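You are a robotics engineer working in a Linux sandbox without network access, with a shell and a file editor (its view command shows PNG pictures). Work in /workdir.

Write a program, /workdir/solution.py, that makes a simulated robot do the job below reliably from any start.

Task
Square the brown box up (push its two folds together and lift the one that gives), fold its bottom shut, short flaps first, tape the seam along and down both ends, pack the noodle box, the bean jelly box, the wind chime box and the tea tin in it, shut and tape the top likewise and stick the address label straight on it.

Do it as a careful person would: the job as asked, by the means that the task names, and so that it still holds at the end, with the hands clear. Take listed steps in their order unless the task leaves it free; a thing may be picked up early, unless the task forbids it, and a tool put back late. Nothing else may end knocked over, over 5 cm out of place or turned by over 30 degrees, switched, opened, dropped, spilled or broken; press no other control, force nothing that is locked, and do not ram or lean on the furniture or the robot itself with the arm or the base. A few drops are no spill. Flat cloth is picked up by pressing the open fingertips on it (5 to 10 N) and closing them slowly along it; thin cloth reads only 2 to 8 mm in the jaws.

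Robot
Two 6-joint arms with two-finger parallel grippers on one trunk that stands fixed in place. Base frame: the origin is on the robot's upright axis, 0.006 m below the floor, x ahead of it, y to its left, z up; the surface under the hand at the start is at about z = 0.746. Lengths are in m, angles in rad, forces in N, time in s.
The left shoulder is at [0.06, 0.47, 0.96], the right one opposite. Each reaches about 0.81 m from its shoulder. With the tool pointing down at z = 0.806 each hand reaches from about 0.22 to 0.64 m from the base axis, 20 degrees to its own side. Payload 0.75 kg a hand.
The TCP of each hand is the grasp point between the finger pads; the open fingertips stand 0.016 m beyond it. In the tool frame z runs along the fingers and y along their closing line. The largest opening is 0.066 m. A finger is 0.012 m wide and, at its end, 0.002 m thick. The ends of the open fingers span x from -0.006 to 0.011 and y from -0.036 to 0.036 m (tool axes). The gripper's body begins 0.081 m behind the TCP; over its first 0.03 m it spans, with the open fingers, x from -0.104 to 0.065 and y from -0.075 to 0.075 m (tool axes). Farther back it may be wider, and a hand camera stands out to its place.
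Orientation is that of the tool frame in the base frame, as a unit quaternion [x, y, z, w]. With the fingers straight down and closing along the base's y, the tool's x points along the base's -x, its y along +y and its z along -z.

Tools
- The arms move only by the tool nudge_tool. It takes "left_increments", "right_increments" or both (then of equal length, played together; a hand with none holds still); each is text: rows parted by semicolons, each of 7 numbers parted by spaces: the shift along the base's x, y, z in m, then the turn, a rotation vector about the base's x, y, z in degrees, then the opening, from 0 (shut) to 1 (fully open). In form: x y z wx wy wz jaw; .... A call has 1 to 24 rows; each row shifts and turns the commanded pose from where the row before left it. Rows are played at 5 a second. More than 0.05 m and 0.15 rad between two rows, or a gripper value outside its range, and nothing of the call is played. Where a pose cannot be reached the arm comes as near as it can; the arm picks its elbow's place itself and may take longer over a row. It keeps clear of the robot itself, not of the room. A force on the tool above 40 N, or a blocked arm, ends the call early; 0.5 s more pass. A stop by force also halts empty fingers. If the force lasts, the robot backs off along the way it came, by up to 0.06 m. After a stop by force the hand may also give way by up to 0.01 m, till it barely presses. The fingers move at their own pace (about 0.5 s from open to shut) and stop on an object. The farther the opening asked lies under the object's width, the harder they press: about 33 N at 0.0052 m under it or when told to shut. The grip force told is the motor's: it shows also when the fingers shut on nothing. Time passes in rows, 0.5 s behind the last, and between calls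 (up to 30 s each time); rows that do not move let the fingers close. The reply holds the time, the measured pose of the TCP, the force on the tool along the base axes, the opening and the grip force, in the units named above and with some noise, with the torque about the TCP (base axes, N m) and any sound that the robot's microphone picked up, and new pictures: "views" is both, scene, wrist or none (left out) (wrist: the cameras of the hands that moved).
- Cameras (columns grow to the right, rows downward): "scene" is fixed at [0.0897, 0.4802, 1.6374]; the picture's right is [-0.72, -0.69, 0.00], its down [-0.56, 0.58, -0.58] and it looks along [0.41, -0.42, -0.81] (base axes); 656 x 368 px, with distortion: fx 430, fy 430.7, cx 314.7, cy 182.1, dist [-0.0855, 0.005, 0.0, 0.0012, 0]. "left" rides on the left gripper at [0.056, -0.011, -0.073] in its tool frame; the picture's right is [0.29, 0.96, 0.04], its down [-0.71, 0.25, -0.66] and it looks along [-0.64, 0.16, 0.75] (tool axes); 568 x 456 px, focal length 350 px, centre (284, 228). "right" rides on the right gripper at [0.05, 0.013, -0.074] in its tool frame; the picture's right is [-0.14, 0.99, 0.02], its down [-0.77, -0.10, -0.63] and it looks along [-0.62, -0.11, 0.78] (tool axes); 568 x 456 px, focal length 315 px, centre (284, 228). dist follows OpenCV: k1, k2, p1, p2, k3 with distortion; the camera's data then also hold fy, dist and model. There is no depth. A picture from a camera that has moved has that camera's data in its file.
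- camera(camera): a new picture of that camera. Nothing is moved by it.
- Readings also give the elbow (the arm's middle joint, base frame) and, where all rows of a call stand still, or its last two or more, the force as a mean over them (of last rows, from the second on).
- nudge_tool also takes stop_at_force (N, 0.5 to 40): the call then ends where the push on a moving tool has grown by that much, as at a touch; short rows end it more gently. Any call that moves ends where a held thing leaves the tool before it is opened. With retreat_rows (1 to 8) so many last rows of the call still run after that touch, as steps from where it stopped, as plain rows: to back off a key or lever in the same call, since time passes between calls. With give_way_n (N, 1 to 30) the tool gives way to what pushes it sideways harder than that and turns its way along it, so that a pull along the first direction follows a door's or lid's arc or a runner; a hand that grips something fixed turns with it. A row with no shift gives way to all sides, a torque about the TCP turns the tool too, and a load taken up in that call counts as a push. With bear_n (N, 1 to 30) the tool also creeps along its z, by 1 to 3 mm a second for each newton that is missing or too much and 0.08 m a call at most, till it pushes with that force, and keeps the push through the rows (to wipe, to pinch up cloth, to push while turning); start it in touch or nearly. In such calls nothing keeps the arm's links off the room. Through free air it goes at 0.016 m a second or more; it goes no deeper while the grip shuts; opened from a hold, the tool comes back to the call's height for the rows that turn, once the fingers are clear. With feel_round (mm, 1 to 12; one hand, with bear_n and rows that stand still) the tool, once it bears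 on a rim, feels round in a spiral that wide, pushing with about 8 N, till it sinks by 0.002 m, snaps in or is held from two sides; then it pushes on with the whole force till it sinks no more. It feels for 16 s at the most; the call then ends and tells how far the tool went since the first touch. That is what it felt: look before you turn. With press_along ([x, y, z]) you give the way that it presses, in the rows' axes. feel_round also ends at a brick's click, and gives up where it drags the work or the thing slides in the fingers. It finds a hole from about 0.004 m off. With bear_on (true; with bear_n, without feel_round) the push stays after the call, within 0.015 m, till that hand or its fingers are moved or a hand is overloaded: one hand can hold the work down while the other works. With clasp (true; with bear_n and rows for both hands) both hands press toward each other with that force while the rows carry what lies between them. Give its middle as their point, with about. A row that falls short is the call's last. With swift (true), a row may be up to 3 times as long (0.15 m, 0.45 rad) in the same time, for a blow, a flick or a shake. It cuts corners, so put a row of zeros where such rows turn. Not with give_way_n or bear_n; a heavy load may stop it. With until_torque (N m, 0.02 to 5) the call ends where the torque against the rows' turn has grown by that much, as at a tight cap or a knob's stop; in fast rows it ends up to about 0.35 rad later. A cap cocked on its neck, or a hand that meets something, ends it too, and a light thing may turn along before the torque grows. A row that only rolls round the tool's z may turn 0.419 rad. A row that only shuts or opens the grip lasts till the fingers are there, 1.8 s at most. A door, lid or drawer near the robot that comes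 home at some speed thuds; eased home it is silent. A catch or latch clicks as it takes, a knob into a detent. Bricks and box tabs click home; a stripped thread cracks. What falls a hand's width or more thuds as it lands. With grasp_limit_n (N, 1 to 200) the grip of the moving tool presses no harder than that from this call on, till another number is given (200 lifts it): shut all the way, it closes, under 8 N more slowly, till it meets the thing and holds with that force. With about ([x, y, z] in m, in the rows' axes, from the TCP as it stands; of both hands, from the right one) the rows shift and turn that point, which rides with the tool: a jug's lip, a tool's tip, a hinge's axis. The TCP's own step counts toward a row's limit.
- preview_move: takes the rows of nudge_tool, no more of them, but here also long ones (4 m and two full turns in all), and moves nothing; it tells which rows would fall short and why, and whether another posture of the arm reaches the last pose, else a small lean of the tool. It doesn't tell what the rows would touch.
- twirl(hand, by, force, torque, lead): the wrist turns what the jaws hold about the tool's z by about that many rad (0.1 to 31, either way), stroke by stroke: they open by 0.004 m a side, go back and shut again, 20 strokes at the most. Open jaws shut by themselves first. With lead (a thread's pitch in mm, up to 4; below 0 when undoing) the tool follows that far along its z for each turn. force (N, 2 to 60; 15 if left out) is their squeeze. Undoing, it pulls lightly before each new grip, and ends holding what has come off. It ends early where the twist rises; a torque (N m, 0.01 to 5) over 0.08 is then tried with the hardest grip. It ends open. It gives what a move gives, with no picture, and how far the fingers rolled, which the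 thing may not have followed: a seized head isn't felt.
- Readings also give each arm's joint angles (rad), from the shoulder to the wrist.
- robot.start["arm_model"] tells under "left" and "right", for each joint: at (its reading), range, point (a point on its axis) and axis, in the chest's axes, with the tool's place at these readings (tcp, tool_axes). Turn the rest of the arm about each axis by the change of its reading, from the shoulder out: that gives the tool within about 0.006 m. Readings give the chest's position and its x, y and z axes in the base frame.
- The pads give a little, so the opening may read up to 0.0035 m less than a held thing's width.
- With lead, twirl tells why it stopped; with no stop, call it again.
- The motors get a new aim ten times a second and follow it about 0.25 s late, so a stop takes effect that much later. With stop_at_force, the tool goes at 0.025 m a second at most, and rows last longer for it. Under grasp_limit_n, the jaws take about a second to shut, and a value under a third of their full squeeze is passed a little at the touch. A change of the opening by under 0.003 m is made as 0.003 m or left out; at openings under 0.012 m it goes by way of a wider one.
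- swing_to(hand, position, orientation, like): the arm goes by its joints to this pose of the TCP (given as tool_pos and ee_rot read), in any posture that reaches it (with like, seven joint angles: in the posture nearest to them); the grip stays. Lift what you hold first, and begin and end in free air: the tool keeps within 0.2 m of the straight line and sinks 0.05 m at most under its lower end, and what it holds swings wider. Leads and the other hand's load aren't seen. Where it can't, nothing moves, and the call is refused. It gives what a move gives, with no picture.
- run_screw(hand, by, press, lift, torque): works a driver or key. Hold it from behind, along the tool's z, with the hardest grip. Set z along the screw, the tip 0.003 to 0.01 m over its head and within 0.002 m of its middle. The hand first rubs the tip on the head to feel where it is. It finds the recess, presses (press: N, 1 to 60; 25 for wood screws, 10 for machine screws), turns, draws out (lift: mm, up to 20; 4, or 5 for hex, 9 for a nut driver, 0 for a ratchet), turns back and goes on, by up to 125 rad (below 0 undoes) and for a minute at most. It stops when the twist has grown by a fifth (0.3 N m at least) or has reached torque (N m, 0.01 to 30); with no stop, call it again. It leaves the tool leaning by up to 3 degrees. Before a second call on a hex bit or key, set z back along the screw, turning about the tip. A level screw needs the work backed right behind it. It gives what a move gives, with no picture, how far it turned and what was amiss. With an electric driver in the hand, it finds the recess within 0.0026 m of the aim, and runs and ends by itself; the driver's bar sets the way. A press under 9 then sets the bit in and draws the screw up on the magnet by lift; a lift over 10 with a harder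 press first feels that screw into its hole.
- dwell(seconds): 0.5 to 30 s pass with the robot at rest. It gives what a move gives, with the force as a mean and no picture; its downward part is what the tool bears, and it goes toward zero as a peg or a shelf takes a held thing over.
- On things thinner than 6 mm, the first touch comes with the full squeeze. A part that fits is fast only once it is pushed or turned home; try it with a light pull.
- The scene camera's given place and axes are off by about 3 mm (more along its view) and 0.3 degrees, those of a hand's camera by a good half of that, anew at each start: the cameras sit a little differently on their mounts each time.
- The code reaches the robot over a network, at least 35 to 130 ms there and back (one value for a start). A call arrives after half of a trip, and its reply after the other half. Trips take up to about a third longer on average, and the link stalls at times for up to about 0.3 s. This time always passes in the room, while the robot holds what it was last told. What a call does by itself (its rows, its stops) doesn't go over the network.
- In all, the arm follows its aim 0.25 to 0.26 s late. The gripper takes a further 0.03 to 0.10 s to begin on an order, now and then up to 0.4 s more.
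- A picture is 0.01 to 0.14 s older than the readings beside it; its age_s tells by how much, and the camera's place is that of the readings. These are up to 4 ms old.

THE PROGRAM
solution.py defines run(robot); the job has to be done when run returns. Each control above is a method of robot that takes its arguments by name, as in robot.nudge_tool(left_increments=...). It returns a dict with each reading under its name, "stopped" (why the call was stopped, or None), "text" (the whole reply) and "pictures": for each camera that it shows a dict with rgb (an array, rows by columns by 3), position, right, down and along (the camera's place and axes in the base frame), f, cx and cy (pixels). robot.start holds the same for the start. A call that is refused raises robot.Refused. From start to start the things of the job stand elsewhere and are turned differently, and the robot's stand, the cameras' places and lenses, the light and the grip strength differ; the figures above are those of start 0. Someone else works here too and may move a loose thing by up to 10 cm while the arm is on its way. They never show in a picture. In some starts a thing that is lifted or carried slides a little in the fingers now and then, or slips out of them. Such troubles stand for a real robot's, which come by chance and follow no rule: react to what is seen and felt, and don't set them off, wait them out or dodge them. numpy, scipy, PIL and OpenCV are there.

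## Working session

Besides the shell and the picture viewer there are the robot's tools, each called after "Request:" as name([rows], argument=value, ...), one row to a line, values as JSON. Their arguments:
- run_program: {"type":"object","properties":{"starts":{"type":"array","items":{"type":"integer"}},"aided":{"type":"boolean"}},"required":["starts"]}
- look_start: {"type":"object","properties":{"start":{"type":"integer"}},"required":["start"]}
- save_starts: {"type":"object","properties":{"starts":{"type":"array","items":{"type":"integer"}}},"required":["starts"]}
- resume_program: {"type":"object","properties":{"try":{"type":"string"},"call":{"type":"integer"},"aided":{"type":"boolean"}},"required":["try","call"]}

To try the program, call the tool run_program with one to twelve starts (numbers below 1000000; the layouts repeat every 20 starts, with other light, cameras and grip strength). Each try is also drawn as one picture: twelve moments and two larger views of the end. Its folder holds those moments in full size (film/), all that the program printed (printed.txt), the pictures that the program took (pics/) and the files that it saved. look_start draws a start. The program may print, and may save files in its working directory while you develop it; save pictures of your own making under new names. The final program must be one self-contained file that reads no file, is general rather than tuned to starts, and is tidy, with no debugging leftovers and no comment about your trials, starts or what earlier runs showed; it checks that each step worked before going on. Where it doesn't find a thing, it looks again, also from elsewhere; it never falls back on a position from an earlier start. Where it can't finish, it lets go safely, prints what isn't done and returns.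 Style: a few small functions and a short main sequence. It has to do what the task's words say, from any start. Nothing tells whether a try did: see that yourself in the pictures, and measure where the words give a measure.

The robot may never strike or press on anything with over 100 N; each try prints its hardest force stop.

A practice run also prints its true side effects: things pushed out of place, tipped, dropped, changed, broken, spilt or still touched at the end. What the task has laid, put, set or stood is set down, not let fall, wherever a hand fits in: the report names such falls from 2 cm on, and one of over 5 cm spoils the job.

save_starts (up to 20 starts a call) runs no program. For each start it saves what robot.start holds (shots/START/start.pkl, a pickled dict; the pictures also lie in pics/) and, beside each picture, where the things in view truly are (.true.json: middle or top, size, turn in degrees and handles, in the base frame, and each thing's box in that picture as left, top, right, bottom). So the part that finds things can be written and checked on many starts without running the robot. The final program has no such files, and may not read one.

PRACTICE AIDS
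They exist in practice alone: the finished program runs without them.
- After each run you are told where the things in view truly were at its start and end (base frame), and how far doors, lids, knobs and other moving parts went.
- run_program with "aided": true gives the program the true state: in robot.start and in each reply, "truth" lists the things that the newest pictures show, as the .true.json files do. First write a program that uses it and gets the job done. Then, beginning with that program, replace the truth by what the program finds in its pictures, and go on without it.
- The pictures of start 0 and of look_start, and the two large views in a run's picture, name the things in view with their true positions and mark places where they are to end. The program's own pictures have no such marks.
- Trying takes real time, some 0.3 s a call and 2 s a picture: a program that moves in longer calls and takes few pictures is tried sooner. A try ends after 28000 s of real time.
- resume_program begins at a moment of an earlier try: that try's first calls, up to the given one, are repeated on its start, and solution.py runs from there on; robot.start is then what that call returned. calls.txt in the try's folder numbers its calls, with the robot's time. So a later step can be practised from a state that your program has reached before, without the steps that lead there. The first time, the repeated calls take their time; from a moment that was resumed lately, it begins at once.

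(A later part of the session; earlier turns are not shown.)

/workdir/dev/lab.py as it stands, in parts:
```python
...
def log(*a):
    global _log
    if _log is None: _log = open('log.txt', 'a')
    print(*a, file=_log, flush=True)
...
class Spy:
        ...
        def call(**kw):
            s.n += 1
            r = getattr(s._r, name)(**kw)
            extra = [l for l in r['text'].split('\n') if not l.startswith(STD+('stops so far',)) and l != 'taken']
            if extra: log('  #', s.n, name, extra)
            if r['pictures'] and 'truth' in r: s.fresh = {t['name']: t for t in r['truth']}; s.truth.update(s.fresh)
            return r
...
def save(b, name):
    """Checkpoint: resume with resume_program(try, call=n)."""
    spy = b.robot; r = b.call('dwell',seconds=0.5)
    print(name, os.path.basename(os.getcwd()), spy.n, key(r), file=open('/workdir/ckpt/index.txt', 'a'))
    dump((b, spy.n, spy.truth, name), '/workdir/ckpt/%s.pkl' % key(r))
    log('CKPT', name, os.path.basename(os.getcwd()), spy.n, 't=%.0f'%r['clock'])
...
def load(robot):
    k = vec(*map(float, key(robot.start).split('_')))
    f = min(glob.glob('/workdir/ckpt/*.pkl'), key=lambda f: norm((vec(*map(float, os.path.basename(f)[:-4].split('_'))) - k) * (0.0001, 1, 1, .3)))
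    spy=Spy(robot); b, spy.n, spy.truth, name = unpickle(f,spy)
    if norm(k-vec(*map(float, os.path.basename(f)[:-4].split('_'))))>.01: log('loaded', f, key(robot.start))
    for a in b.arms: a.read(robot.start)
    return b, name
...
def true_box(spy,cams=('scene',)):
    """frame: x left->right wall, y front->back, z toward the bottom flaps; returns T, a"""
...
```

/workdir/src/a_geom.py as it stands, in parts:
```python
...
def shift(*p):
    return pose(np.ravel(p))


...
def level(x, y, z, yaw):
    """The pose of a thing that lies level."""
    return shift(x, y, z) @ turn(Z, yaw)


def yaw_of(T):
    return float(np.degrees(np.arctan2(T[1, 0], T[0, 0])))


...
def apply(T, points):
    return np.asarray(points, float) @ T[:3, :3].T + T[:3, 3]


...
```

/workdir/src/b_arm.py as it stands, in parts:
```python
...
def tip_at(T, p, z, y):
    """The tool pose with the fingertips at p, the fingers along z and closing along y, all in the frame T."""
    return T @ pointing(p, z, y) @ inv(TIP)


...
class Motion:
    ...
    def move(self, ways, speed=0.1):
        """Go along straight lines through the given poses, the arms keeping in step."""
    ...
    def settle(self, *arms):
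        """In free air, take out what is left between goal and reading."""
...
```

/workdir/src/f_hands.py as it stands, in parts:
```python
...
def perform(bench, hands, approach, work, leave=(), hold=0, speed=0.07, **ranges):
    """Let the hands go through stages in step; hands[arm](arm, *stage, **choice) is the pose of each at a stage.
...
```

```bash
cd /workdir && cat src/g_box.py dev/lab.py dev/tr.py dev/dry.py solution.py logs.sh last.sh dev/ed.py dev/mont.py; cat ckpt/index.txt
```

```text
# ---------------------------------------------------------------- squaring, turning and folding the box

END, SIDE, TOP = HALF[0] + CARD, HALF[1] + CARD, HINGE[1] + CARD  # the outside of the shut box, from its middle
ACROSS = -90  # the yaw at which each hand has one end of the box before it
ASLANT = -37  # the yaw at which the right hand can go all along the seam


def square_up(bench):
    """Push the folds together, well past square since the card springs back, and let the box down on its side."""
    def diagonal(corner):
        return np.sqrt(long ** 2 + short ** 2 + 2 * long * short * cos(corner))

    def on_fold(arm, corner, lowered, out, up, along, lean, back):
        tilt = np.degrees(np.arcsin(short * sin(corner) / diagonal(corner)))
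        foot = (long * cos(tilt) - diagonal(corner) / 2) * (1 - lowered) + (HALF[0] + drift) * lowered
        tilt *= 1 - lowered
        fold = short * vec(cos(corner - tilt), 0, sin(corner - tilt)) if arm.sign > 0 else long * vec(-cos(tilt), 0, sin(tilt))
        out += np.interp(corner, (10, 50), (-0.01, -0.001))
        lean = np.interp(corner + 90 * lowered, (20, 110), (lean, 72)) - 27 * lowered * (arm.sign < 0)
        point = fold + (foot + arm.sign * out, along, up + np.interp(corner, (3, 40), (-0.005, 0.002)))
        return tip_at(ground @ shift(point) @ turn(X, back), (0, 0, 0), (-arm.sign * sin(lean), 0, -cos(lean)), -arm.sign * Y) @ shift(0.005, 0, 0)

    long, short, drift = 2 * HALF[0], 2 * HALF[1], 0.04
    ground = level(*bench.box.T[:2, 3], bench.table[2, 3], yaw_of(bench.box.T))
    perform(bench, dict.fromkeys(bench.arms, on_fold), [(1.5, 0, 0.016, ABOVE), (1.5, 0, 0.016, 0.032)],
            [(1.5, 0, 0.016, 0), (1.5, 0, 0.008, 0), (1.5, 0, 0, 0)] + [(a, 0, 0, 0) for a in (3, 5, 7, *range(10, 136, 5))],
            [(135 - 47 * t, t, 0, 0) for t in np.linspace(0.1, 1, 10)] + [(88, 1, 0.01, 0.015), (88, 1, 0.03, ABOVE)],
            hold=10, speed=0.05, opening=[0], along=(0, -0.015, 0.015, -0.03, 0.03), lean=(20, 11, 2), back=(0, 15, 30, 45))
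    bench.box = lying_carton(*apply(ground, (drift, 0, 0)), yaw_of(ground), 90)
    if abs(bench.find_box(corner=10).corner - 90) > 12:
        raise Trouble("the box is not square")


def work_spot(bench):
    """The place nearest to the robot where the box can be turned round on the table."""
    def drawback(spot):
        return norm(spot - wanted) + 4 * (0.165 - clearance(vec(*spot, bench.table[2, 3] + 0.02)[None], bench.loose(), 0.165))

    wanted = vec(max(0.42, bench.table[0, 3] + 0.135), -0.025)
    return min((wanted + (x, y) for x in np.arange(0, 0.04, 0.01) for y in np.arange(-0.06, 0.06, 0.01)), key=drawback)


def roll_box(bench, angle):
    """Lift the box by its ends, give it a quarter turn (far side up, or below 0 near side up) and set it on the work spot."""
    def on_end(arm, rolled, lifted, gap, up, first_lean, last_lean, slant):
        T = blend(start, finish, rolled)
        T[2, 3] += lifted * (bench.table[2, 3] + 0.178 - T[2, 3])
        lean, outward = np.interp(rolled, (0, 1), (first_lean, last_lean)), arm.sign * X
        upward, back = (vec(0, sin(angle / 2 + more), cos(angle / 2 + more)) for more in (0, slant))
        point = (END + 0.002 + gap) * outward + 0.017 * upward
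        tool = raised(tip_at(T, point, -cos(lean) * outward - sin(lean) * back, np.cross(outward, back)), up)
        return tool if gap else arm.pressing(tool, -8 * T[:3, :3] @ outward)

    start = level(*bench.box.T[:3, 3], yaw_of(bench.box.T))
    box = bench.box.at(level(*work_spot(bench), 1, ACROSS) @ turn(X, angle) @ inv(start) @ bench.box.T).resting(bench.table[2, 3])
    finish = box.T @ inv(bench.box.T) @ start
    perform(bench, dict.fromkeys(bench.arms, on_end), [(0, 0, 0.03, 0.06), (0, 0, 0.02, 0)],
            [(0, 0, 0, 0)] * 2 + [(t, 1, 0, 0) for t in np.linspace(0, 1, 7)] + [(1, 0, 0, 0)] * 2,
            [(1, 0, 0.012, 0), (1, 0, 0.025, 0.08)], opening=[0.06], first_lean=(30, 40, 20), last_lean=(30, 20, 40), slant=(10, 20, 0))
    bench.box = box
    bench.find_box(corner=3, flaps=3)


def turn_box(bench, yaw):
    """Slide the box round on the table, between the fingertips."""
    def on_end(arm, turned, gap, up, pitch, lag, aside):
        T = blend(bench.box.T, finish, turned)
        point = T @ shift(arm.sign * (END + 0.003 + gap), 0, 0.01 + up) @ turn(Z, lag * (ACROSS - yaw_of(T)) - aside * arm.sign)
        tool = tip_at(point, (0, 0, 0), (-arm.sign * cos(pitch), 0, -sin(pitch)), -arm.sign * Y)
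        return tool if gap else arm.pressing(tool, -7 * arm.sign * T[:3, 0])

    finish = level(*work_spot(bench), bench.box.T[2, 3], yaw)
    perform(bench, dict.fromkeys(bench.arms, on_end), [(0, 0.035, 0.06), (0, 0.02, 0)],
            [(t, 0, 0) for t in (0, *np.linspace(0, 1, 9), 1)], [(1, 0.015, 0), (1, 0.03, 0.06)],
            speed=0.05, opening=[0], pitch=(32, 42, 22), lag=(0.6, 0.3, 0.9), aside=(0, 12))
    bench.box = bench.box.at(finish)
    bench.find_box(corner=2, flaps=5)


def flap_point(k, angle, face, depth, off):
    """Where the fingertips are when they push flap k in to that angle, in the frame of its wall.

    They lie so deep behind the flap's edge: along the flap, or along their own face where that leans farther in.
    """
    lean = max(angle, face)
    return (vec(0, 0, HINGE[k]) + FLAP * vec(-sin(angle), 0, cos(angle)) - depth * vec(-sin(lean), 0, cos(lean))
            + (CARD + off) * vec(cos(lean), 0, sin(lean)))


def from_behind(box, k):
    """The poses of a hand that stands behind flap k and pushes it in with both fingers."""
    def pose_of(arm, angle, off):
        lean = np.interp(angle, (30, 130, 160), (38, 25, 18))
        point = flap_point(k, angle, 20 - lean, np.interp(angle, (90, 150), (0.024, 0.036)), off + 0.002)
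        return tip_at(box.wall(k), point, (-sin(lean), 0, -cos(lean)), -Y)
    return pose_of


def from_beside(box, k):
    """The poses of a hand that leans along flap k and pushes it in with the back of one finger."""
    def pose_of(arm, angle, off):
        roll = np.interp(angle, (20, 80), (25, 0))
        point = box.wall(k) @ shift(flap_point(k, angle, 25 - roll, 0.022, off + 0.001)) @ turn(Y, roll)
        return tip_at(point, (OPEN / 2 + 0.002, 0, 0), (0, -sin(35), -cos(35)), X)
    return pose_of


def sweep(first, last, off=0.0):
    return [(angle, off) for angle in np.linspace(first, last, int(abs(last - first) / 12) + 2)]


def fold_bottom(bench):
    """Bend the short flaps so far in that they stay level, turn the box for taping, and fold the long flaps over them."""
    for overbend in (150, 155, 160):
        hands = {bench.left: from_behind(bench.box, 2), bench.right: from_behind(bench.box, 0)}
        perform(bench, hands, [(-5, 0.03), (-5, 0.015)], sweep(-5, overbend), sweep(overbend, 60) + [(50, 0.04)], hold=9, opening=[OPEN])
        bench.box.upper[[0, 2]] = 92
        if bench.find_box(corner=3, flaps=8).upper[[0, 2]].min() > 75:
            break
    turn_box(bench, ASLANT)
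    hands = {bench.left: from_beside(bench.box, 1), bench.right: from_behind(bench.box, 3)}
    perform(bench, hands, [(-5, 0.03), (-5, 0.015)], sweep(-5, 92), hold=5, opening=[OPEN])
    bench.box.upper[:] = 90


"""Development helpers: loads src/*.py into this namespace, logs, truth."""
import glob, pickle, sys, traceback
for _f in sorted(glob.glob('/workdir/src/*.py')):
    exec(compile(open(_f).read(), _f, 'exec'))
np.set_printoptions(precision=3, suppress=True, linewidth=200)
_log = None; DRY = False
def log(*a):
    global _log
    if _log is None: _log = open('log.txt', 'a')
    print(*a, file=_log, flush=True)
STD = ('clock','left_','right_','chest','left joints','right joints')
class Spy:
    """Counts calls and logs anything unusual in replies."""
    def __init__(s, robot, n=0): s._r = robot; s.n = n; s.start = robot.start; s.Refused = robot.Refused; s.truth = {}
    def __getattr__(s, name):
        def call(**kw):
            s.n += 1
            r = getattr(s._r, name)(**kw)
            extra = [l for l in r['text'].split('\n') if not l.startswith(STD+('stops so far',)) and l != 'taken']
            if extra: log('  #', s.n, name, extra)
            if r['pictures'] and 'truth' in r: s.fresh = {t['name']: t for t in r['truth']}; s.truth.update(s.fresh)
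            return r
        return call
def box_state(spy, cams=('scene',)):
    T = {}
    for c in cams: spy.camera(camera=c); T.update(spy.fresh)
    s = ' '.join(''.join(w[0] for w in n.split()[2:]) + '=%.0f' % t['now'] for n, t in sorted(T.items(), key=lambda k: k[0].split()[::-1]) if 'now' in t)
    b = T.get('brown box'); i = T.get('brown box inside')
    return f"[{spy.n}] {s} | " + (f"{b['centre']} {b['yaw']} {b['tilt']}" if b else '') + (f" in {i['top']} {i['yaw']}" if i else '')
def err(arm): return ((arm.at - arm.aim)[:3, 3] * 1000).round(1)
def ortho(v, T, xr, yr, res=0.0004, grid=0.02):
    """Picture resampled on the xy plane of pose T, x to the right and y up, with a grid."""
    xs = np.arange(*xr, res); ys = np.arange(*yr, res)[::-1]
    G = np.stack([*np.meshgrid(xs, ys), np.zeros((len(ys), len(xs)))], -1)
    im = np.nan_to_num(v.sample(v.project(apply(T, G)))).astype(np.uint8)[..., ::-1].copy()
    if grid:
        o = im.copy()
        for g in np.arange(np.ceil(xr[0]/grid), xr[1]/grid) * grid:
            c = int((g - xr[0]) / res); cv2.line(o, (c, 0), (c, len(ys)), (0, 255, 0) if abs(g) > 1e-6 else (0, 0, 255))
        for g in np.arange(np.ceil(yr[0]/grid), yr[1]/grid) * grid:
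            r = int((ys[0] - g) / res); cv2.line(o, (0, r), (len(xs), r), (0, 255, 0) if abs(g) > 1e-6 else (0, 0, 255))
        im = cv2.addWeighted(im, 0.7, o, 0.3, 0)
        for g in np.arange(np.ceil(xr[0]/grid), xr[1]/grid) * grid: cv2.putText(im, '%d' % round(g*1000), (int((g - xr[0]) / res) + 1, 10), 0, 0.35, (0, 0, 255))
        for g in np.arange(np.ceil(yr[0]/grid), yr[1]/grid) * grid: cv2.putText(im, '%d' % round(g*1000), (1, int((ys[0] - g) / res) - 1), 0, 0.35, (0, 0, 255))
    return im
import os
KINDS={k.name:k for k in (NOODLES,JELLY,CHIME,TIN,GUN,LABEL)}
class _P(pickle.Pickler):
    def persistent_id(s,o): return o.name if isinstance(o,Kind) else 'robot' if isinstance(o,Spy) else None
def unpickle(f,spy=None):
    u=pickle.Unpickler(open(f,'rb')); u.persistent_load=lambda n:KINDS.get(n,spy); return u.load()
def dump(o,f): _P(open(f,'wb')).dump(o)
def save(b, name):
    """Checkpoint: resume with resume_program(try, call=n)."""
    spy = b.robot; r = b.call('dwell',seconds=0.5)
    print(name, os.path.basename(os.getcwd()), spy.n, key(r), file=open('/workdir/ckpt/index.txt', 'a'))
    dump((b, spy.n, spy.truth, name), '/workdir/ckpt/%s.pkl' % key(r))
    log('CKPT', name, os.path.basename(os.getcwd()), spy.n, 't=%.0f'%r['clock'])
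def key(r): return '%.1f_%.4f_%.4f_%.4f' % (r['clock'], sum(r['left_tool_pos']), sum(r['right_tool_pos']), sum(r['left_joint angles'])+sum(r['right_joint angles']))
def load(robot):
    k = vec(*map(float, key(robot.start).split('_')))
    f = min(glob.glob('/workdir/ckpt/*.pkl'), key=lambda f: norm((vec(*map(float, os.path.basename(f)[:-4].split('_'))) - k) * (0.0001, 1, 1, .3)))
    spy=Spy(robot); b, spy.n, spy.truth, name = unpickle(f,spy)
    if norm(k-vec(*map(float, os.path.basename(f)[:-4].split('_'))))>.01: log('loaded', f, key(robot.start))
    for a in b.arms: a.read(robot.start)
    return b, name
def guard(f):
    def run(robot):
        try: f(robot)
        except Exception as e: log('FAIL',repr(e)[:200],'>'.join(f'{x.name}:{x.lineno}' for x in traceback.extract_tb(e.__traceback__) if '/src/' in x.filename or not isinstance(e,Trouble)))
    return run
def thing(spy,name):
    t=spy.truth.get(name,{}); return {k:t[k] for k in ('centre','yaw','tilt','handles','size') if k in t}
ROLLER0=vec(.1415,-.0505,.029)
def true_gun_in_hand(spy,R):
    """tool pose in the gun frame"""
    spy.camera(camera='right'); t=spy.truth['red tape gun']; c,h=apply(inv(R.at),[t['centre'],t['handles'][0]])
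    x=unit((c-h)*(1,0,1)); T=pose((c[0],0.017,c[2]),np.column_stack([x,Y,np.cross(x,Y)]))@shift(0,0,-.029)
    return inv(T)
def true_flat(spy,name,cam='scene'):
    spy.camera(camera=cam); t=spy.truth[name]; return level(*t['centre'][:2],t['foot_top_z'][0],t['yaw'])
def true_box(spy,cams=('scene',)):
    """frame: x left->right wall, y front->back, z toward the bottom flaps; returns T, a"""
    T={}
    for c in cams: spy.camera(camera=c); T.update(spy.fresh)
    walls={k:T['brown box %s wall'%k] for k in ('left','right','back') if 'brown box %s wall'%k in T}
    a=np.mean([180-w['now'] if k=='back' else w['now'] for k,w in walls.items()]) if walls else 90
    s=vec(cos(a),sin(a),0); n=vec(sin(a),-cos(a),0)
    mid={'front':-.08*s-.002*Y,'back':.08*s+.002*Y,'left':-.115*X-.002*n,'right':.115*X+.002*n}
    P=[(mid['front'],T['brown box']['centre'])] if 'brown box' in T else []
    P+=[(mid[k],w['centre']) for k,w in walls.items()]
    for k in mid:
        for e,sg in (('bottom',1),('top',-1)):
            f=T.get(f'brown box {k} {e} flap')
            if f: P.append((mid[k]+sg*Z*(.0505 if k in('front','back') else .0465),f['pivot']))
    A,Bm=np.array(P).transpose(1,0,2); Rm=Rotation.align_vectors(Bm-Bm.mean(0),A-A.mean(0))[0].as_matrix()
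    return pose(Bm.mean(0)-Rm@A.mean(0),Rm),a
def ptxt(T): return f"{T[:3,3].round(3)} yaw {yaw_of(T):.1f} up {T[2,:3].round(2)}"
"""Wraps the program's functions so that they log against the truth."""
import sys,time; sys.path.insert(0,'/workdir/dev')
import lab; from lab import *
TRUE={'noodle box':('noodle box',90,180),'bean jelly box':('bean jelly box',90,180),'wind chime box':('wind chime box',0,90),'tea tin':('tea tin',0,1e-3),'tape gun':('red tape gun',0,360),'address label':('address label',0,360)}
def wrapm(owner,name):
    def deco(f):
        old=getattr(owner,name); setattr(owner,name,lambda *a,**k:f(old,*a,**k))
    return deco
def off(b,t):
    n,dy,per=TRUE[t.kind.name]; tr=b.robot.truth.get(n)
    return f"{n.split()[-2]} {np.r_[(t.T[:2,3]-tr['centre'][:2])*1e3,wrap(yaw_of(t.T)-tr['yaw']-dy,per)].round().astype(int)}" if tr else n
def short(c): return ' '.join(f"{k[:4]}={v:.3g}" if np.isscalar(v) else '' for k,v in (c or {}).items())
LAST={}
@wrapm(lab,'fit')
def _(old,views,blocks_of,guess,doubt,colour,hidden,*a,**k):
    r=old(views,blocks_of,guess,doubt,colour,hidden,*a,**k); LAST.setdefault('fits',[]).append((r,views,blocks_of(r.values),hidden)); return r
def keep(b,tag):
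    F=LAST.pop('fits',[])
    if F: r,views,blocks,hidden=max(F,key=lambda f:f[0].share); dump((r,[strip(v) for v in views],blocks,b),'fit_%03d_%s.pkl'%(b.robot.n,tag))
    return [int(f[0].share*100) for f in F]
def strip(v):
    w=View.__new__(View); w.__dict__={k:x for k,x in v.__dict__.items() if k not in('rgb','tint','lightness')}; return w
@wrapm(Bench,'locate')
def _(old,b,kind,views,near=None):
    LAST.pop('fits',0); t,s=old(b,kind,views,near); log('  locate',off(b,t),'%.2f'%s,'near' if near else '')
    if near or s<.6: keep(b,kind.name.split()[-2])
    return t,s
@wrapm(Bench,'calibrate')
def _(old,b,views):
    r=old(b,views); from data import true_flatbox
    if b.robot.truth: log('  cal',((r.values[:4]-true_flatbox(b.robot.truth))*(1e3,1e3,1e3,1)).round(1),'%.2f'%r.share)
    dump(([strip(v) for v in views],b,b.robot.truth),'scan.pkl'); keep(b,'cal'); return r
@wrapm(Bench,'find_box')
def _(old,b,*a,**k):
    LAST.pop('fits',0); before=b.box
    try: return old(b,*a,**k)
    finally:
        s=f"  box {keep(b,'box')} moved {((b.box.T-before.T)[:2,3]*1e3).round()} {wrap(yaw_of(b.box.T)-yaw_of(before.T)):.0f} c={b.box.corner:.0f} {b.box.upper.round().astype(int)}"
        if b.robot.truth:
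            T,c=true_box(b.robot,('scene','left','right')); s+=f" err {((b.box.T-T)[:3,3]*1e3).round()} {wrap(yaw_of(b.box.T)-yaw_of(T),180):.1f} "+flaps_txt(b.robot.truth)
        log(s)
def flaps_txt(T):
    g=lambda n:'%.0f'%T[n]['now'] if n in T else '?'
    return 'c='+g('brown box left wall')+''.join(f" {e[0]}["+' '.join(g(f'brown box {w} {e} flap') for w in('right','back','left','front'))+']' for e in('bottom','top'))
@wrapm(Motion,'call')
def _(old,m,control,arms=(),**k):
    try: return old(m,control,arms,**k)
    except Trouble as e: log('  !',m.robot.n,str(e)[:150]); raise
def runner(steps,last=None):
    @guard
    def run(robot):
        if robot.start['clock']<.01:
            spy=Spy(robot); spy.truth={t['name']:t for t in robot.start.get('truth',[])}; b=Bench(spy); todo=list(steps)
        else: b,name=load(robot); todo=list(steps)[list(steps).index(name)+1:]
        for name in todo:
            steps[name](b); save(b,name)
            if name==last: break
    return run
@wrapm(Bench,'reach')
def _(old,b,arm,plan):
    if plan.cost>.45 or VERBOSE and plan.way and len(plan.way)>1: log(f'  plan {arm.name} {plan.cost:.2f}',short(plan.choice),why(b,arm,plan))
    return old(b,arm,plan)
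VERBOSE=True
def why(b,arm,plan):
    if plan.q is None or not plan.way or plan.cost<.3: return ''
    Q=list(itertools.accumulate(plan.way[1:], lambda near, T: arm.ik(T, near), initial=plan.q)); k=int(np.argmax([arm.strain(q) for q in Q]))
    G=[clearance(arm.hand_points(T,plan.opening),b.room()+b.loose()) for T in plan.way]
    return f"(strain {arm.strain(Q[k]):.2f}@{k}/{len(Q)} d={norm(arm.links(Q[k])[1]-arm.shoulder):.3f} q={Q[k].round(1)}; gap {min(G)*1e3:.0f}@{np.argmin(G)})"
@wrapm(Bench,'refine')
def _(old,b,thing,views,*a):
    if a: LAST.pop('fits',0)
    t,s=old(b,thing,views,*a)
    if a: log('  close',off(b,t),keep(b,'close'),'change',((t.T-thing.T)[:2,3]*1e3).round(1))
    return t,s
@wrapm(lab,'set_aside')
def _(old,b,kind,points):
    T=b.things[kind].T; log('  set aside',kind.name); old(b,kind,points); log('  by',(b.things[kind].T-T)[:2,3])
TRACE={}   # every, cams, upto: split slow moves and log after each part
def tipof(a,T=BASE): return (apply(inv(T)@a.at,TIP[:3,3])*1e3).round().astype(int)
@wrapm(Motion,'move')
def _(old,m,ways,speed=.1):
    n=len(next(iter(ways.values())))
    if not TRACE or speed>=.1: return old(m,ways,speed)
    k=TRACE.get('every',1)
    for i in range(0,n,k):
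        old(m,{a:w[i:i+k] for a,w in ways.items()},speed); r=m.call('dwell',seconds=.5)
        T,c=true_box(m.robot,TRACE.get('cams',('scene',)))
        log(f'   {min(i+k,n)}/{n} #{m.robot.n}',flaps_txt(m.robot.truth),T[:3,3].round(3),'%.0f'%yaw_of(T),T[2,:3].round(2),*[f"{a.name[0]}{err(a).round().astype(int)}{np.round(r[a.name+'_contact_force']).astype(int)}" for a in ways])
        TRACE['upto']=TRACE.get('upto',99)-1
        if TRACE['upto']<=0: raise Trouble('trace over')
"""Kinematics-only run with true places: python3 dev/dry.py first last [layouts]"""
import sys,os,time; sys.path.insert(0,'/workdir/dev'); sys.path.insert(0,'/workdir')
os.makedirs('/workdir/tmp/dry',exist_ok=True); os.chdir('/workdir/tmp/dry')
import lab; from data import *
import solution, tr
tr.log=lambda *a: OUT.append(' '.join(map(str,a)).strip()); tr.VERBOSE='-v' in sys.argv; args=[a for a in sys.argv[1:] if a!='-v']
class Fake:
    class Refused(Exception): pass
    def __init__(s,start): s.start=start; s.state=dict(start); s.t=0; s.n=0; s.truth={}
    def out(s,dt):
        s.t+=dt; s.n+=1
        for a in s.b.arms:
            s.state[a.name+'_joint angles']=np.insert(a.wanted,2,0); s.state[a.name+'_gripper_width']=a.opening
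            if a.opening==0:
                for t in s.b.things.values():
                    if norm(apply(t.T,t.kind.hold(t.size) if t.kind is not LABEL else (0,0,9))-apply(a.aim,TIP[:3,3]))<.01: s.state[a.name+'_gripper_width']=np.ptp(t.blocks()[-1].moved(inv(a.aim)).corners[:,1])
                if a.cargo: s.state[a.name+'_gripper_width']=a.width
        return dict(s.state,text='',stopped=None)
    def swing_to(s,**k): return s.out(2)
    def nudge_tool(s,**k): return s.out(.6+max(v.count(';')+1 for v in k.values() if isinstance(v,str))/5)
    def dwell(s,seconds): return s.out(seconds)
Bench.snap=lambda b,arm=None: None
Bench.locate=lambda b,kind,views,near=None:(b.things[kind],1)
Bench.refine=lambda b,t,*a:(t,1)
def fb(b,**k):
    for a in b.arms:
        if not a.cargo: b.look(a,b.box.T[:3,3],0,45,.38)
    return b.box
Bench.find_box=fb
if os.path.exists('/workdir/dev/dry_more.py'): exec(open('/workdir/dev/dry_more.py').read())
names=list(solution.steps)
for s,T in layouts():
    if args[1:] and str(s) not in args[1:]: continue
    OUT=[]; f=Fake(pickle.load(open(f'/workdir/shots/{s}/start.pkl','rb'))); b=f.b=Bench(f); p=true_flatbox(T); t0=time.time()
    b.box=lying_carton(*p,2); b.table=shift(np.clip(p[0]-.16,.235,.325),0,p[2])
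    T.setdefault('red tape gun',dict(centre=[p[0]+.04,-.44],yaw=10,size=[0,0,0]))
    for n,(k,dy) in TRUE.items(): b.things[k]=Thing(k,level(*T[n]['centre'][:2],p[2],T[n]['yaw']+dy),vec(*T[n]['size'])[[1,0,2] if dy else [0,1,2]] if len(k.size) else vec())
    b.homes=dict(b.things)
    for a in b.arms: b.swing(a,PARKED)
    try:
        for name in names[1:names.index(args[0])+1]:
            k=len(OUT); solution.steps[name](b)
            if len(OUT)>k: OUT.insert(k,f'[{name}]')
    except Trouble as e: OUT.append(f'FAIL [{name}] {e} @'+'>'.join(x.name for x in traceback.extract_tb(e.__traceback__) if '/src/' in x.filename))
    print(s,'t=%.0f cpu=%.0f'%(f.t,time.time()-t0),' | '.join(OUT),flush=True)
import sys; sys.path.insert(0,'/workdir/dev')
from tr import *
steps=dict(survey=Bench.survey,square=square_up,stand=lambda b:roll_box(b,-90),fold=fold_bottom)
TRACE.update(every=3,upto=15)
run=runner(steps)
#!/bin/bash
# logs of the newest run (all starts)
cd /workdir; N=${1:-$(ls runs | tail -1 | cut -c1-3)}; for d in runs/${N}_*; do echo "== $(basename $d)"; cat $d/log.txt; done
#!/bin/bash
ls -d /workdir/runs/* | tail -1
def edit(p,*pairs):
    import glob; p=p if '/' in p else glob.glob('/workdir/src/'+p+'*.py')[0]
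    s=open(p).read()
    for a,b in zip(pairs[::2],pairs[1::2]):
        if isinstance(a,tuple): i=s.index(a[0]); j=s.index(a[1],i) if a[1] else len(s); s=s[:i]+b+s[j:]; continue
        assert s.count(a)==1,(s.count(a),a)
        s=s.replace(a,b)
    open(p,'w').write(s)
import os,sys,glob,cv2,numpy as np
# usage: mont.py out cols scale files...   (hand pics are rotated 180)
out,cols,sc=sys.argv[1],int(sys.argv[2]),float(sys.argv[3])
ims=[]
for f in sys.argv[4:]:
    im=cv2.imread(f)
    if not os.environ.get("UP") and (f.endswith("left.png") or f.endswith("right.png")): im=im[::-1,::-1].copy()
    im=cv2.resize(im,None,fx=sc,fy=sc,interpolation=cv2.INTER_AREA if sc<1 else cv2.INTER_CUBIC)
    cv2.putText(im,f.split('/')[-1][:-4],(3,14),0,0.5,(0,255,255),1); ims.append(im)
H=max(i.shape[0] for i in ims);W=max(i.shape[1] for i in ims)
ims=[np.pad(i,((0,H-i.shape[0]),(0,W-i.shape[1]),(0,0))) for i in ims]
while len(ims)%cols: ims.append(np.zeros_like(ims[0]))
cv2.imwrite(out,np.vstack([np.hstack(ims[i:i+cols]) for i in range(0,len(ims),cols)]))
survey 055_start9 62 101.8_1.9288_0.9365_5.8150
```

```bash
cd /workdir && ls old old/exp1 && ls runs | head -80 | tr '\n' ' '; for n in 007 008 009 010 011 012; do d=$(ls -d runs/${n}_*|head -1); echo "== $d"; head -30 $d/log.txt | cut -c1-260; done
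```

```text
old:
exp1
lab1.py
src1

old/exp1:
base.py
dry.py
exp_cage.py
exp_fold.py
exp_label.py
exp_letdown.py
exp_spread.py
exp_square.py
exp_stand.py
exp_stick.py
exp_straddle.py
exp_survey.py
exp_tape.py
mot0.py
vis0.py
002_start1 003_start0 004_start0 005_start4 005_start7 006_start7 007_start7 008_start7 009_start7 010_start7 011_start7 012_start7 013_start7 014_start7 015_start7 016_start7 017_start7 018_start7 019_start7 020_start7 021_start7 022_start7 023_start7 024_start7 025_start7 026_start7 027_start7 028_start7 029_start7 030_start7 031_start7 032_start7 033_start7 034_start7 035_start7 036_start7 037_start7 038_start7 039_start7 040_start7 041_start7 042_start7 043_start7 044_start7 045_start7 046_start7 047_start7 048_start7 049_start7 050_start7 051_start7 052_start7 053_start7 054_start101 054_start102 054_start110 054_start113 054_start116 054_start117 054_start18 054_start3 054_start5 055_start9 056_start9 057_start9 058_start9 == runs/007_start7
left [ 2.1 -1.  -1. ] [ 0.003  0.013 -0.009 -0.003  0.004 -0.001]
right [ 1.9  0.9 -0.8] [ 0.001  0.012 -0.009  0.     0.005 -0.002]
[ 0.2  0.6 -0.8] [ 1.9  0.7 -0.2]
[ 0.7 -0.4  1.5] [-0.2 -0.5  0.1]
5 [ 0.4 -1.4 -0.4] [-0.2 -0.3 -0.5] [-0.    -0.    -0.005 -0.002  0.007 -0.002] [0. 0. 0. 0. 0. 0.]
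[-1.2  0.1  0.5] [-0.  -1.   0.6]
[9] bbf=0 fbf=0 lbf=0 btf=0 ftf=0 ltf=0 bw=178 lw=2 rw=2 | [0.408, 0.0, 0.734] -92.0 0 in [0.363, 0.002, 0.815] -92.0
[2.8 5.5 0.4] [-1.2 -1.4 -1.5] [-12.4  15.9   9.7] [-7.7 -3.2  6.4]
[13] bbf=0 lbf=0 rbf=-0 btf=0 ftf=0 ltf=0 rtf=-0 bw=178 lw=2 rw=2 | [0.408, 0.0, 0.734] -92.0 0 in [0.363, 0.002, 0.815] -92.0
10 [3.5 5.  0.9] [-1.7 -1.1 -3.3] [-10.4  14.1   8.5] [ 1.3 -0.3 -9.2]
[15] lbf=0 rbf=-0 ftf=0 ltf=0 rtf=-0 bw=178 lw=2 rw=2 | [0.408, 0.0, 0.734] -92.0 0 in [0.363, 0.002, 0.815] -92.0
30 [3.5 5.  0.9] [-1.  -0.8 -2.3] [-12.   14.8   7.3] [-1.5 -1.6 -8.8]
[17] bbf=0 lbf=0 rbf=-0 ftf=0 ltf=0 rtf=-0 bw=178 lw=2 rw=2 | [0.408, 0.0, 0.734] -92.0 0 in [0.363, 0.002, 0.815] -92.0
60 [3.5 5.  0.9] [-0.3 -1.4 -2.7] [-11.5  13.5   7.4] [-5.4 -3.3 -4.4]
[19] fbf=0 lbf=0 rbf=-0 ftf=0 ltf=0 rtf=-0 bw=178 lw=2 rw=2 | [0.408, 0.0, 0.734] -92.0 0 in [0.363, 0.002, 0.815] -92.0
90 [3.5 5.  0.9] [ 1.4 -1.  -1.4] [-9.6 13.7  8.1] [-11.6  -8.7   0.6]
[21] bbf=0 fbf=0 lbf=0 btf=0 ftf=0 ltf=0 bw=178 lw=2 rw=2 | [0.408, 0.0, 0.734] -92.0 0 in [0.363, 0.002, 0.815] -92.0
[23] fbf=0 lbf=0 rbf=-0 ftf=0 ltf=0 rtf=-0 bw=178 lw=2 rw=2 | [0.408, 0.0, 0.734] -92.0 0 in [0.363, 0.002, 0.815] -92.0
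[25] fbf=0 lbf=0 ftf=0 ltf=0 bw=178 lw=2 rw=2 | [0.408, 0.0, 0.734] -92.0 0 in [0.363, 0.002, 0.815] -92.0
[29] fbf=0 lbf=0 ftf=0 ltf=0 bw=178 lw=2 rw=2 | [0.408, 0.0, 0.734] -92.0 0 in [0.363, 0.002, 0.815] -92.0
== runs/008_start7
== runs/009_start7
[0.1 0.1 7.1] [ 0.3 -0.5  5.8]
[0.8 0.7 7.1] [ 1.5 -8.7 -3. ] [-16.2  15.9  24.1] [ -9.3 -11.4   6.3]
[11] bbf=0 fbf=0 lbf=0 rbf=-0 btf=0 ftf=0 ltf=0 rtf=-0 bw=178 lw=2 rw=2 | [0.409, 0.006, 0.734] -93.0 0 in [0.365, 0.009, 0.815] -93.0
10 [0.8 0.7 7.1] [ 2.6 -6.8 -3.7] [-16.6  15.4  22.7] [ 9.7 -4.4 -8.2]
[13] lbf=0 rbf=-0 ftf=0 ltf=0 rtf=-0 bw=178 lw=2 rw=2 | [0.41, 0.007, 0.74] -92.0 3 in [0.365, 0.013, 0.822] -92.0
30 [0.8 0.7 7.1] [ 2.  -9.  -3.9] [-16.7  14.4  21.9] [-2.4 -9.3 -7.7]
[15] fbf=0 lbf=0 rbf=-0 ftf=-0 ltf=0 rtf=-0 bw=160 lw=20 rw=20 | [0.409, 0.006, 0.741] -93.0 4 in [0.365, 0.013, 0.822] -93.0
60 [0.8 0.7 7.1] [ 4.1 -5.7  3. ] [-15.2  13.2  21.1] [-2.9 -9.1  0.5]
[17] lbf=0 rbf=-0 btf=0 ftf=-0 ltf=0 rtf=-0 bw=123 lw=57 rw=57 | [0.409, 0.005, 0.734] -93.0 0 in [0.365, 0.006, 0.816] -93.0
  # 18 nudge_tool stopped in row 9 (right hand): the force on the tool passed its limit at 40 N (the readings are from after the stop); the commanded pose is now the measured one ['stops so far: 1, the hardest at 40 N', 'stopped in row 9 (right hand): the forc
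== runs/010_start7
[0.3 0.7 3. ] [-0.   0.1  0.9]
[11] bbf=0 fbf=0 lbf=0 rbf=-0 btf=0 ftf=0 ltf=0 bw=130 lw=50 | [0.409, 0.006, 0.734] -93.0 0 in [0.364, 0.008, 0.816] -93.0
[4.4 1.3 8.3] [ 4.1 -4.3  3.1] [-2.3  4.8 18.2] [ 0.3 -7.8  8.4] [13] bbf=0 fbf=0 lbf=0 rbf=-0 btf=0 ftf=0 ltf=0 bw=128 lw=52 | [0.41, 0.008, 0.74] -94.0 3
70 [4.8 1.3 9. ] [ 5.5  0.9 20.3] [-1.8  4.  17.9] [-14.3 -11.1  22.7] [15] bbf=0 fbf=0 lbf=0 rbf=-0 btf=0 ftf=0 ltf=0 rtf=-0 bw=104 lw=76 | [0.41, 0.008, 0.741] -93.0 3
80 [5.1 1.1 9.2] [ 1.3 -1.1  1.4] [-1.5  4.  17.6] [-9.  -4.8  5.1] [17] bbf=0 lbf=0 rbf=-0 btf=0 ltf=0 rtf=-0 bw=140 lw=40 rw=40 | [0.415, 0.012, 0.78] -92.0 17 in [0.373, 0.038, 0.859] -92.0
90 [5.1 1.1 9.2] [ 1.9 -2.1  3.2] [-1.8  2.8 17.1] [-9.5 -6.4  5.6] [19] bbf=0 lbf=0 rbf=-0 btf=0 ltf=0 rtf=-0 bw=137 lw=43 rw=43 | [0.415, 0.015, 0.788] -92.0 22 in [0.374, 0.047, 0.865] -92.0
CKPT sq 010_start7 call 20 t 27.4
[22] bbf=0 fbf=-0 lbf=0 rbf=0 btf=0 ftf=0 ltf=0 bw=161 lw=19 | [0.417, 0.013, 0.734] -92.0 0 in [0.373, 0.015, 0.815] -92.0
[26] bbf=0 fbf=-0 lbf=0 rbf=0 btf=0 ftf=0 ltf=0 bw=161 lw=19 | [0.417, 0.013, 0.734] -92.0 0 in [0.373, 0.015, 0.815] -92.0
== runs/011_start7
[-0.8 -0.3 -0.6] [-0.4 -1.5 -0.5]
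[ 2.5  4.2 -0.1] [ 0.6 -4.7 -1.8] [-10.9  12.6   5. ] [-10.2  -8.5   5.9]
10 [ 0.5  1.3 -3.9] [-0.2 -1.9 -2. ] [ 7.6 -4.7 -9.7] [ 5.5  1.9 -9.6]
[10] bbf=0 fbf=0 lbf=0 rbf=-0 btf=0 ftf=-0 ltf=0 rtf=-0 bw=178 lw=2 rw=2 | [0.407, -0.001, 0.734] -93.0 0 in [0.362, 0.001, 0.815] -93.0
30 [ 0.9 -0.6 -1.5] [ 0.7 -0.3 -0.7] [ 9.7 -8.  -8. ] [2.3 1.8 4.4]
[14] lbf=0 rbf=-0 btf=0 ftf=-0 ltf=0 rtf=-0 bw=178 lw=2 rw=2 | [0.407, -0.001, 0.734] -93.0 0 in [0.362, 0.001, 0.815] -93.0
60 [-0.5  0.  -0.1] [-0.4  0.5 -0.8] [-8.4  3.   6.6] [-8.7  0.   6.7]
[18] bbf=0 fbf=0 lbf=0 btf=0 ftf=-0 ltf=0 rtf=-0 bw=178 lw=2 rw=2 | [0.407, -0.001, 0.734] -93.0 0 in [0.362, 0.001, 0.815] -93.0
CKPT 60 011_start7 call 19 t 19.3
90 [-1.7  0.8 -1.6] [ 1.3 -0.  -1.2] [-2.9  3.3 -7.2] [  8.5  -1.2 -10.6]
[23] bbf=0 fbf=0 lbf=0 btf=0 ftf=-0 ltf=0 bw=178 lw=2 |  in [0.362, 0.001, 0.815] -93.0
120 [-1.   1.1 -3.3] [-0.6  0.1 -0.1] [-2.6  3.7 -8.5] [-2.7 -1.6 -8.4]
[27] bbf=0 fbf=0 lbf=0 btf=0 ftf=-0 ltf=0 bw=178 lw=2 |  in [0.362, 0.001, 0.815] -93.0
140 [-0.7  1.1  0.5] [-0.2  1.  -0.7] [-10.9   9.8   5.1] [-9.1 -5.   5.2]
[31] bbf=0 fbf=0 lbf=0 btf=0 ftf=-0 ltf=0 bw=178 lw=2 |  in [0.362, 0.001, 0.815] -93.0
CKPT 140 011_start7 call 32 t 26.3
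130 [34] bbf=0 fbf=0 lbf=0 btf=0 ftf=-0 ltf=0 bw=178 lw=2 |  in [0.362, 0.001, 0.815] -93.0
120 [36] bbf=0 fbf=0 lbf=0 btf=0 ftf=-0 ltf=0 bw=178 lw=2 |  in [0.362, 0.001, 0.815] -93.0
110 [38] bbf=0 fbf=0 lbf=0 btf=0 ftf=-0 ltf=0 bw=178 lw=2 |  in [0.362, 0.001, 0.815] -93.0
100 [40] bbf=0 fbf=0 lbf=0 btf=0 ftf=-0 ltf=0 bw=178 lw=2 |  in [0.362, 0.001, 0.815] -93.0
90 [42] bbf=0 fbf=0 lbf=0 btf=0 ftf=-0 ltf=0 bw=178 lw=2 |  in [0.362, 0.001, 0.815] -93.0
80 [44] bbf=0 fbf=0 lbf=0 btf=0 ftf=-0 ltf=0 bw=178 lw=2 |  in [0.362, 0.001, 0.815] -93.0
70 [46] bbf=0 fbf=0 lbf=0 btf=0 ftf=-0 ltf=0 bw=178 lw=2 |  in [0.362, 0.001, 0.815] -93.0
== runs/012_start7
[0.2 0.2 1.3] [ 0.2 -1.3 -0.3]
[3.1 8.  1.8] [  0.1 -10.1  -3.5] [-18.1  23.   14.8] [-10.6 -14.    6.2]
10 [  2.3  10.7 -11.6] [-0.4 -7.8 -5. ] [-0.5  9.3 -9.9] [ 0.3 -8.  -9.4]
[8] bbf=0 fbf=0 lbf=0 btf=0 ftf=0 ltf=0 bw=178 lw=2 | [0.408, 0.0, 0.739] -92.0 1 in [0.364, 0.003, 0.822] -92.0
30 [ 3.8  9.8 -9.5] [ 0.5 -7.3 -5.1] [15.1 -2.4 -8.2] [10.7 -4.4 -9.8]
[10] bbf=0 lbf=0 rbf=-0 btf=0 ftf=0 ltf=0 bw=161 lw=19 | [0.409, -0.002, 0.76] -93.0 7 in [0.364, -0.009, 0.841] -93.0
60 [ 2.1  2.8 -1.1] [ 0.5 -2.  -1.6] [ 4.9 -1.   4.1] [-0.9 -2.4  4.3]
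[14] bbf=0 fbf=0 lbf=0 rbf=-0 btf=0 ftf=0 ltf=0 rtf=-0 bw=122 lw=58 rw=58 | [0.409, -0.015, 0.781] -93.0 23 in [0.363, -0.045, 0.856] -93.0
CKPT 60 012_start7 call 15 t 18.9
90 [ 4.   4.9 -2.2] [ 1.8 -2.7 -1. ] [-3.   6.9 -6.3] [ 4.4 -3.8 -9.1]
[19] bbf=0 fbf=0 lbf=0 rbf=-0 ftf=0 ltf=0 rtf=-0 bw=91 lw=89 rw=89 | [0.419, -0.034, 0.798] -93.0 34
120 [ 2.9  4.3 -3.2] [-1.2 -0.9 -1.1] [-1.1  5.1 -8.3] [-3.  -4.4 -8.8]
[23] bbf=0 fbf=0 lbf=0 rbf=-0 ftf=0 ltf=0 rtf=-0 bw=59 lw=121 rw=121 | [0.417, -0.064, 0.81] -93.0 42
140 [10.6 12.5 -2.2] [ 4.6 -8.9 -2.2] [-10.7  26.6   6.3] [-11.5 -20.5   6.4]
[27] bbf=0 fbf=0 lbf=0 rbf=0 ltf=0 rtf=-0 bw=45 lw=135 rw=135 | [0.424, -0.082, 0.812] -93.0 43 in [0.376, -0.135, 0.871] -93.0
CKPT 140 012_start7 call 28 t 26.4
130 [30] bbf=0 fbf=0 lbf=0 rbf=0 ltf=0 rtf=-0 bw=47 lw=133 rw=133 | [0.415, -0.081, 0.812] -92.0 43 in [0.37, -0.135, 0.872] -92.0
120 [32] bbf=0 fbf=0 lbf=0 rbf=0 ltf=0 rtf=-0 bw=57 lw=123 rw=123 | [0.418, -0.069, 0.81] -93.0 41 in [0.372, -0.121, 0.872] -93.0
110 [34] bbf=0 fbf=0 lbf=0 rbf=0 ltf=0 rtf=-0 bw=68 lw=112 rw=112 | [0.418, -0.058, 0.806] -92.0 39 in [0.372, -0.108, 0.87] -92.0
100 [36] bbf=0 fbf=0 lbf=0 rbf=0 ftf=0 ltf=0 rtf=-0 bw=78 lw=102 rw=102 | [0.419, -0.048, 0.803] -92.0 37
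90 [38] bbf=0 fbf=0 lbf=0 rbf=0 ltf=0 rtf=-0 bw=88 lw=92 rw=92 | [0.419, -0.041, 0.794] -92.0 32 in [0.373, -0.082, 0.863] -92.0
80 [40] bbf=0 fbf=0 lbf=0 rbf=0 btf=0 ltf=0 rtf=0 bw=107 lw=73 rw=73 | [0.42, -0.018, 0.734] -92.0 0
70 [42] bbf=0 fbf=0 lbf=0 rbf=0 ftf=0 ltf=0 rtf=0 bw=107 lw=73 rw=73 | [0.42, -0.018, 0.734] -92.0 0head: cannot open 'runs/008_start7/log.txt' for reading: No such file or directory
```

```bash
cd /workdir && ./logs.sh 058 | cut -c1-250; cat old/exp1/exp_letdown.py; ls old/exp1/*sq*; cat old/exp1/exp_square.py
```

```text
== 058_start9
  set aside noodle box
  locate noodle [ 4 -3 -1] 0.94 near
  plan left 0.02 open=0.0659 spin=0 pitc=0  
  close noodle [ 4 -3 -1] [93] change [0.4 0.1]
   1/1 #75 c=2 b[-0 0 0 0] t[-0 0 0 0] [ 0.453 -0.01   0.75 ] -103 [0. 1. 0.] l[ 0 -1 -1][0 0 6]
   1/1 #78 c=2 b[-0 0 0 0] t[-0 0 0 0] [ 0.453 -0.01   0.75 ] -103 [0. 1. 0.] l[0 0 0][-1  1  6]
   1/1 #82 c=2 b[-0 0 0 0] t[-0 0 0 0] [ 0.453 -0.01   0.75 ] -103 [0. 1. 0.] l[-1  1 -6][  0   0 -12]
  plan left 0.02 open=0.0659 spin=0 pitc=0  
   1/1 #88 c=2 b[-0 0 0 0] t[-0 0 0 0] [ 0.453 -0.01   0.75 ] -103 [0. 1. 0.] l[-1  1 -1][-2  0  2]
   1/1 #91 c=2 b[-0 0 0 0] t[-0 0 0 0] [ 0.453 -0.01   0.75 ] -103 [0. 1. 0.] l[-2  2  2][-11   6  11]
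  by [0.015 0.014]
  plan left 0.20 open=0 alon=-0.015 lean=2 back=0 
  plan right 0.11 open=0 alon=-0.015 lean=2 back=0 
   3/32 #102 c=2 b[-0 0 0 0] t[-0 0 0 0] [ 0.455 -0.006  0.75 ] -104 [ 0.  1. -0.] l[ 8 14  4][-11  17  12] r[ 2 -9  3][-14 -19  10]
   6/32 #105 c=2 b[-0 0 0 0] t[-0 0 0 0] [ 0.454 -0.006  0.751] -104 [0. 1. 0.] l[ 7 13 -6][ 6  4 -8] r[-2 -8 -6][-3 -8 -9]
   9/32 #108 c=2 b[-0 0 0 0] t[-0 0 0 0] [ 0.453 -0.006  0.772] -104 [0.01 1.   0.01] l[ 6 14 -9][  6   4 -10] r[-2 -8 -6][ -4 -10  -9]
   12/32 #111 c=2 b[-0 -0 -1 1] t[-0 -1 -0 1] [ 0.453 -0.001  0.75 ] -103 [0. 1. 0.] l[ 1  1 -6][ 17 -10  -4] r[2 2 1][12 10 -4]
   15/32 #114 c=2 b[-0 -0 -1 1] t[-0 -1 -0 1] [ 0.453 -0.001  0.75 ] -103 [0. 1. 0.] l[ 1  2 -6][ 8 -4 -8] r[2 2 2][11 10 -6]
   18/32 #117 c=2 b[-0 -0 -1 1] t[-0 -1 -0 1] [ 0.453 -0.001  0.75 ] -103 [0. 1. 0.] l[ 1  0 -6][17 -8 -6] r[1 1 0][10  8 -7]
   21/32 #120 c=2 b[-0 -0 -1 1] t[-0 -1 -0 1] [ 0.453 -0.001  0.75 ] -103 [0. 1. 0.] l[3 0 0][ 0 -1  4] r[2 1 4][5 4 2]
   24/32 #123 c=2 b[-0 -0 -1 1] t[-0 -1 -0 1] [ 0.453 -0.001  0.75 ] -103 [0. 1. 0.] l[ 2  1 -1][ 2 -1  4] r[2 1 1][1 2 5]
   27/32 #126 c=2 b[-0 -0 -1 1] t[-0 -1 -0 1] [ 0.453 -0.001  0.75 ] -103 [0. 1. 0.] l[2 1 0][2 0 4] r[2 0 0][-7 -4  5]
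   30/32 #129 c=2 b[-0 -0 -1 1] t[-0 -1 -0 1] [ 0.453 -0.001  0.75 ] -103 [0. 1. 0.] l[ 1  0 -3][-2  2 -6] r[0 0 0][-10  -8   3]
FAIL Trouble('trace over') square_up:25>perform:131
import sys; sys.path.insert(0,'/workdir/dev')
from lab import *
@guard
def run(robot):
    m,spy,e=load(robot); L,R=m.arms; B=e['B']
    CORNER=shift(-0.002,0,0.016)
    def hand(arm,a,tilt,t,foot):
        # foot: u of the corner on the table; tilt: of the front wall
        p=vec(foot,0,.005)+(vec(-cos(tilt),0,sin(tilt))*.23 if arm is L else vec(cos(a-tilt),0,sin(a-tilt))*.16)
        return B@pointing(p,(-arm.sign*sin(t),0,-cos(t)),-arm.sign*Y)@inv(CORNER)
    def sym(a):
        D=np.sqrt(0.23**2+0.16**2+2*0.23*0.16*cos(a)); tilt=np.degrees(np.arcsin(.16*sin(a)/D)); return tilt,.23*cos(tilt)-D/2
    m.take(spy.dwell(seconds=20))
    for a in (130,120,110,100,90,85,80,75,70,60):
        tilt,foot=sym(max(a,90)); k=np.interp(a,[85,125],[0,1])
        m.move({L:[hand(L,a,tilt*k,45+40*k,foot)],R:[hand(R,a,tilt*k,85,foot)]},.05); log(a,box_state(spy))
    m.move({L:[shift(0,.03,.05)@L.aim],R:[shift(0,-.03,.02)@R.aim]})
    for k in range(2): m.take(spy.dwell(seconds=10)); log(box_state(spy))
    if not DRY: T,a=true_box(spy); log(ptxt(T),a)
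    save(m,'tube',B=B)
old/exp1/exp_square.py
import sys; sys.path.insert(0,'/workdir/dev')
from lab import *
@guard
def run(robot):
    spy=Spy(robot); m=Motion(spy,robot.start); L,R=m.arms
    L.offset=vec(-0.2,-0.1,0.1,0,0.6,-1.1)*0.03; R.offset=vec(0.1,0.1,-0.1,0,-0.3,1.2)*0.03
    for a in m.arms: a.camera=camera_mount(a.name,robot.start); m.swing(a,vec(0.3,-0.3,1.9,0,1.4,0.3))
    B=flat(0.408,0.0,0.732,-92.3)@shift(0.08,0,0)
    CORNER=shift(-0.002,0,0.016)
    def hand(a,half,w,t,roll=0): return B@shift(0,0,w)@turn(X,roll)@pointing((a.sign*half,0,0),(-a.sign*sin(t),0,-cos(t)),-a.sign*Y)@inv(CORNER)
    def both(*steps,speed=0.06): m.move({a:[hand(a,*s) for s in steps] for a in m.arms},speed)
    m.by_joints({a:a.ik(hand(a,0.205,0.1,25),a.goal) for a in m.arms})
    both((0.205,0.03,25)); m.settle(L,R)
    m.move({L:[hand(L,0.202,0.004,20)],R:[hand(R,0.205,0.008,20)]},0.05); log(err(L),err(R))
    m.move({L:[hand(L,0.185,0.004,20)],R:[hand(R,0.185,0.008,20)]},0.03); log(err(L),err(R),L.force,R.force)
    def st(a,roll=0):
        D=np.sqrt(0.23**2+0.16**2+2*0.23*0.16*cos(a)); h=0.23*0.16*sin(a)/D
        return D/2+np.interp(a,[10,50],[-0.010,-0.001]),h+0.005,np.interp(a,[20,80],[20,85]),roll
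    for a0,a1 in ((2,10),(10,30),(30,60),(60,90),(90,120),(120,140)):
        both(*[st(a) for a in np.linspace(a0,a1,5)[1:]]); log(a1,err(L),err(R),L.force,R.force)
        log(box_state(spy,('scene','left','right')[:3 if a1>50 else 1]))
        if a1 in (60,140): save(m,a1,B=B)
    for a in (130,120,110,100,90,80,70):
        both(st(a)); log(a,box_state(spy))
```

```bash
cd /workdir && cat > solution.py <<'EOF'
import sys; sys.path.insert(0,'/workdir/dev')
from tr import *
@guard
def run(robot):
    b,name=load(robot); spy=b.robot; L,R=b.arms
    def G():
        T,c=true_box(spy); return level(*T[:2,3],b.table[2,3],yaw_of(b.box.T))
    ground=level(*b.box.T[:2,3],b.table[2,3],yaw_of(b.box.T)); g0=inv(G())@ground
    def at(arm,half,z,lean,along=0):
        return tip_at(ground,(arm.sign*half,along,z),(-arm.sign*sin(lean),0,-cos(lean)),-arm.sign*Y)@shift(.005,0,0)
    if name=='survey':
        perform(b,dict.fromkeys(b.arms,at),[(.206,ABOVE,35),(.206,.03,35)],[(.206,.006,35),(.206,.006,45),(.206,.02,35)],opening=[0])
        save(b,'sq0')
    def corner(a): return (apply(inv(ground)@a.at,(-.002,0,.016))*1e3).round(1)[[0,2]]
    def go(half,zs,leans,speed=.03): b.move({a:[at(a,half,z*1e-3,t)] for a,z,t in zip(b.arms,zs,leans)},speed)
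    def state(tag):
        r=b.call('dwell',seconds=1); T,c=true_box(spy)
        log('  ',tag,'c=%.0f z=%.0f'%(c,(T[2,3]-b.table[2,3])*1e3),corner(L),corner(R),*[np.round(r[a.name+'_contact_force']).astype(int) for a in b.arms]); return c
    for zs,leans in (((0,2),(30,45)),((0,10),(30,35)),((0,12),(30,35)),((0,8),(30,35)),((7,10),(30,35)),((0,10),(24,24))):
        log(zs,leans); zs=vec(*zs)
        go(.206,(16,16),leans); b.settle(L,R); go(.206,zs,leans); b.settle(*[a for a,z in zip(b.arms,zs) if z>6]); state('down')
        go(.187,zs,leans); state('in')
        for h in (.187,.182,.177):
            go(h,(zs[0],22),leans)
            if state('lift %.3f'%h)>6: break
        go(.19,zs+(0,3),leans); go(.206,zs+(0,3),leans); state('out')
        ground=G()@g0
EOF
```

```text
(no output)
```

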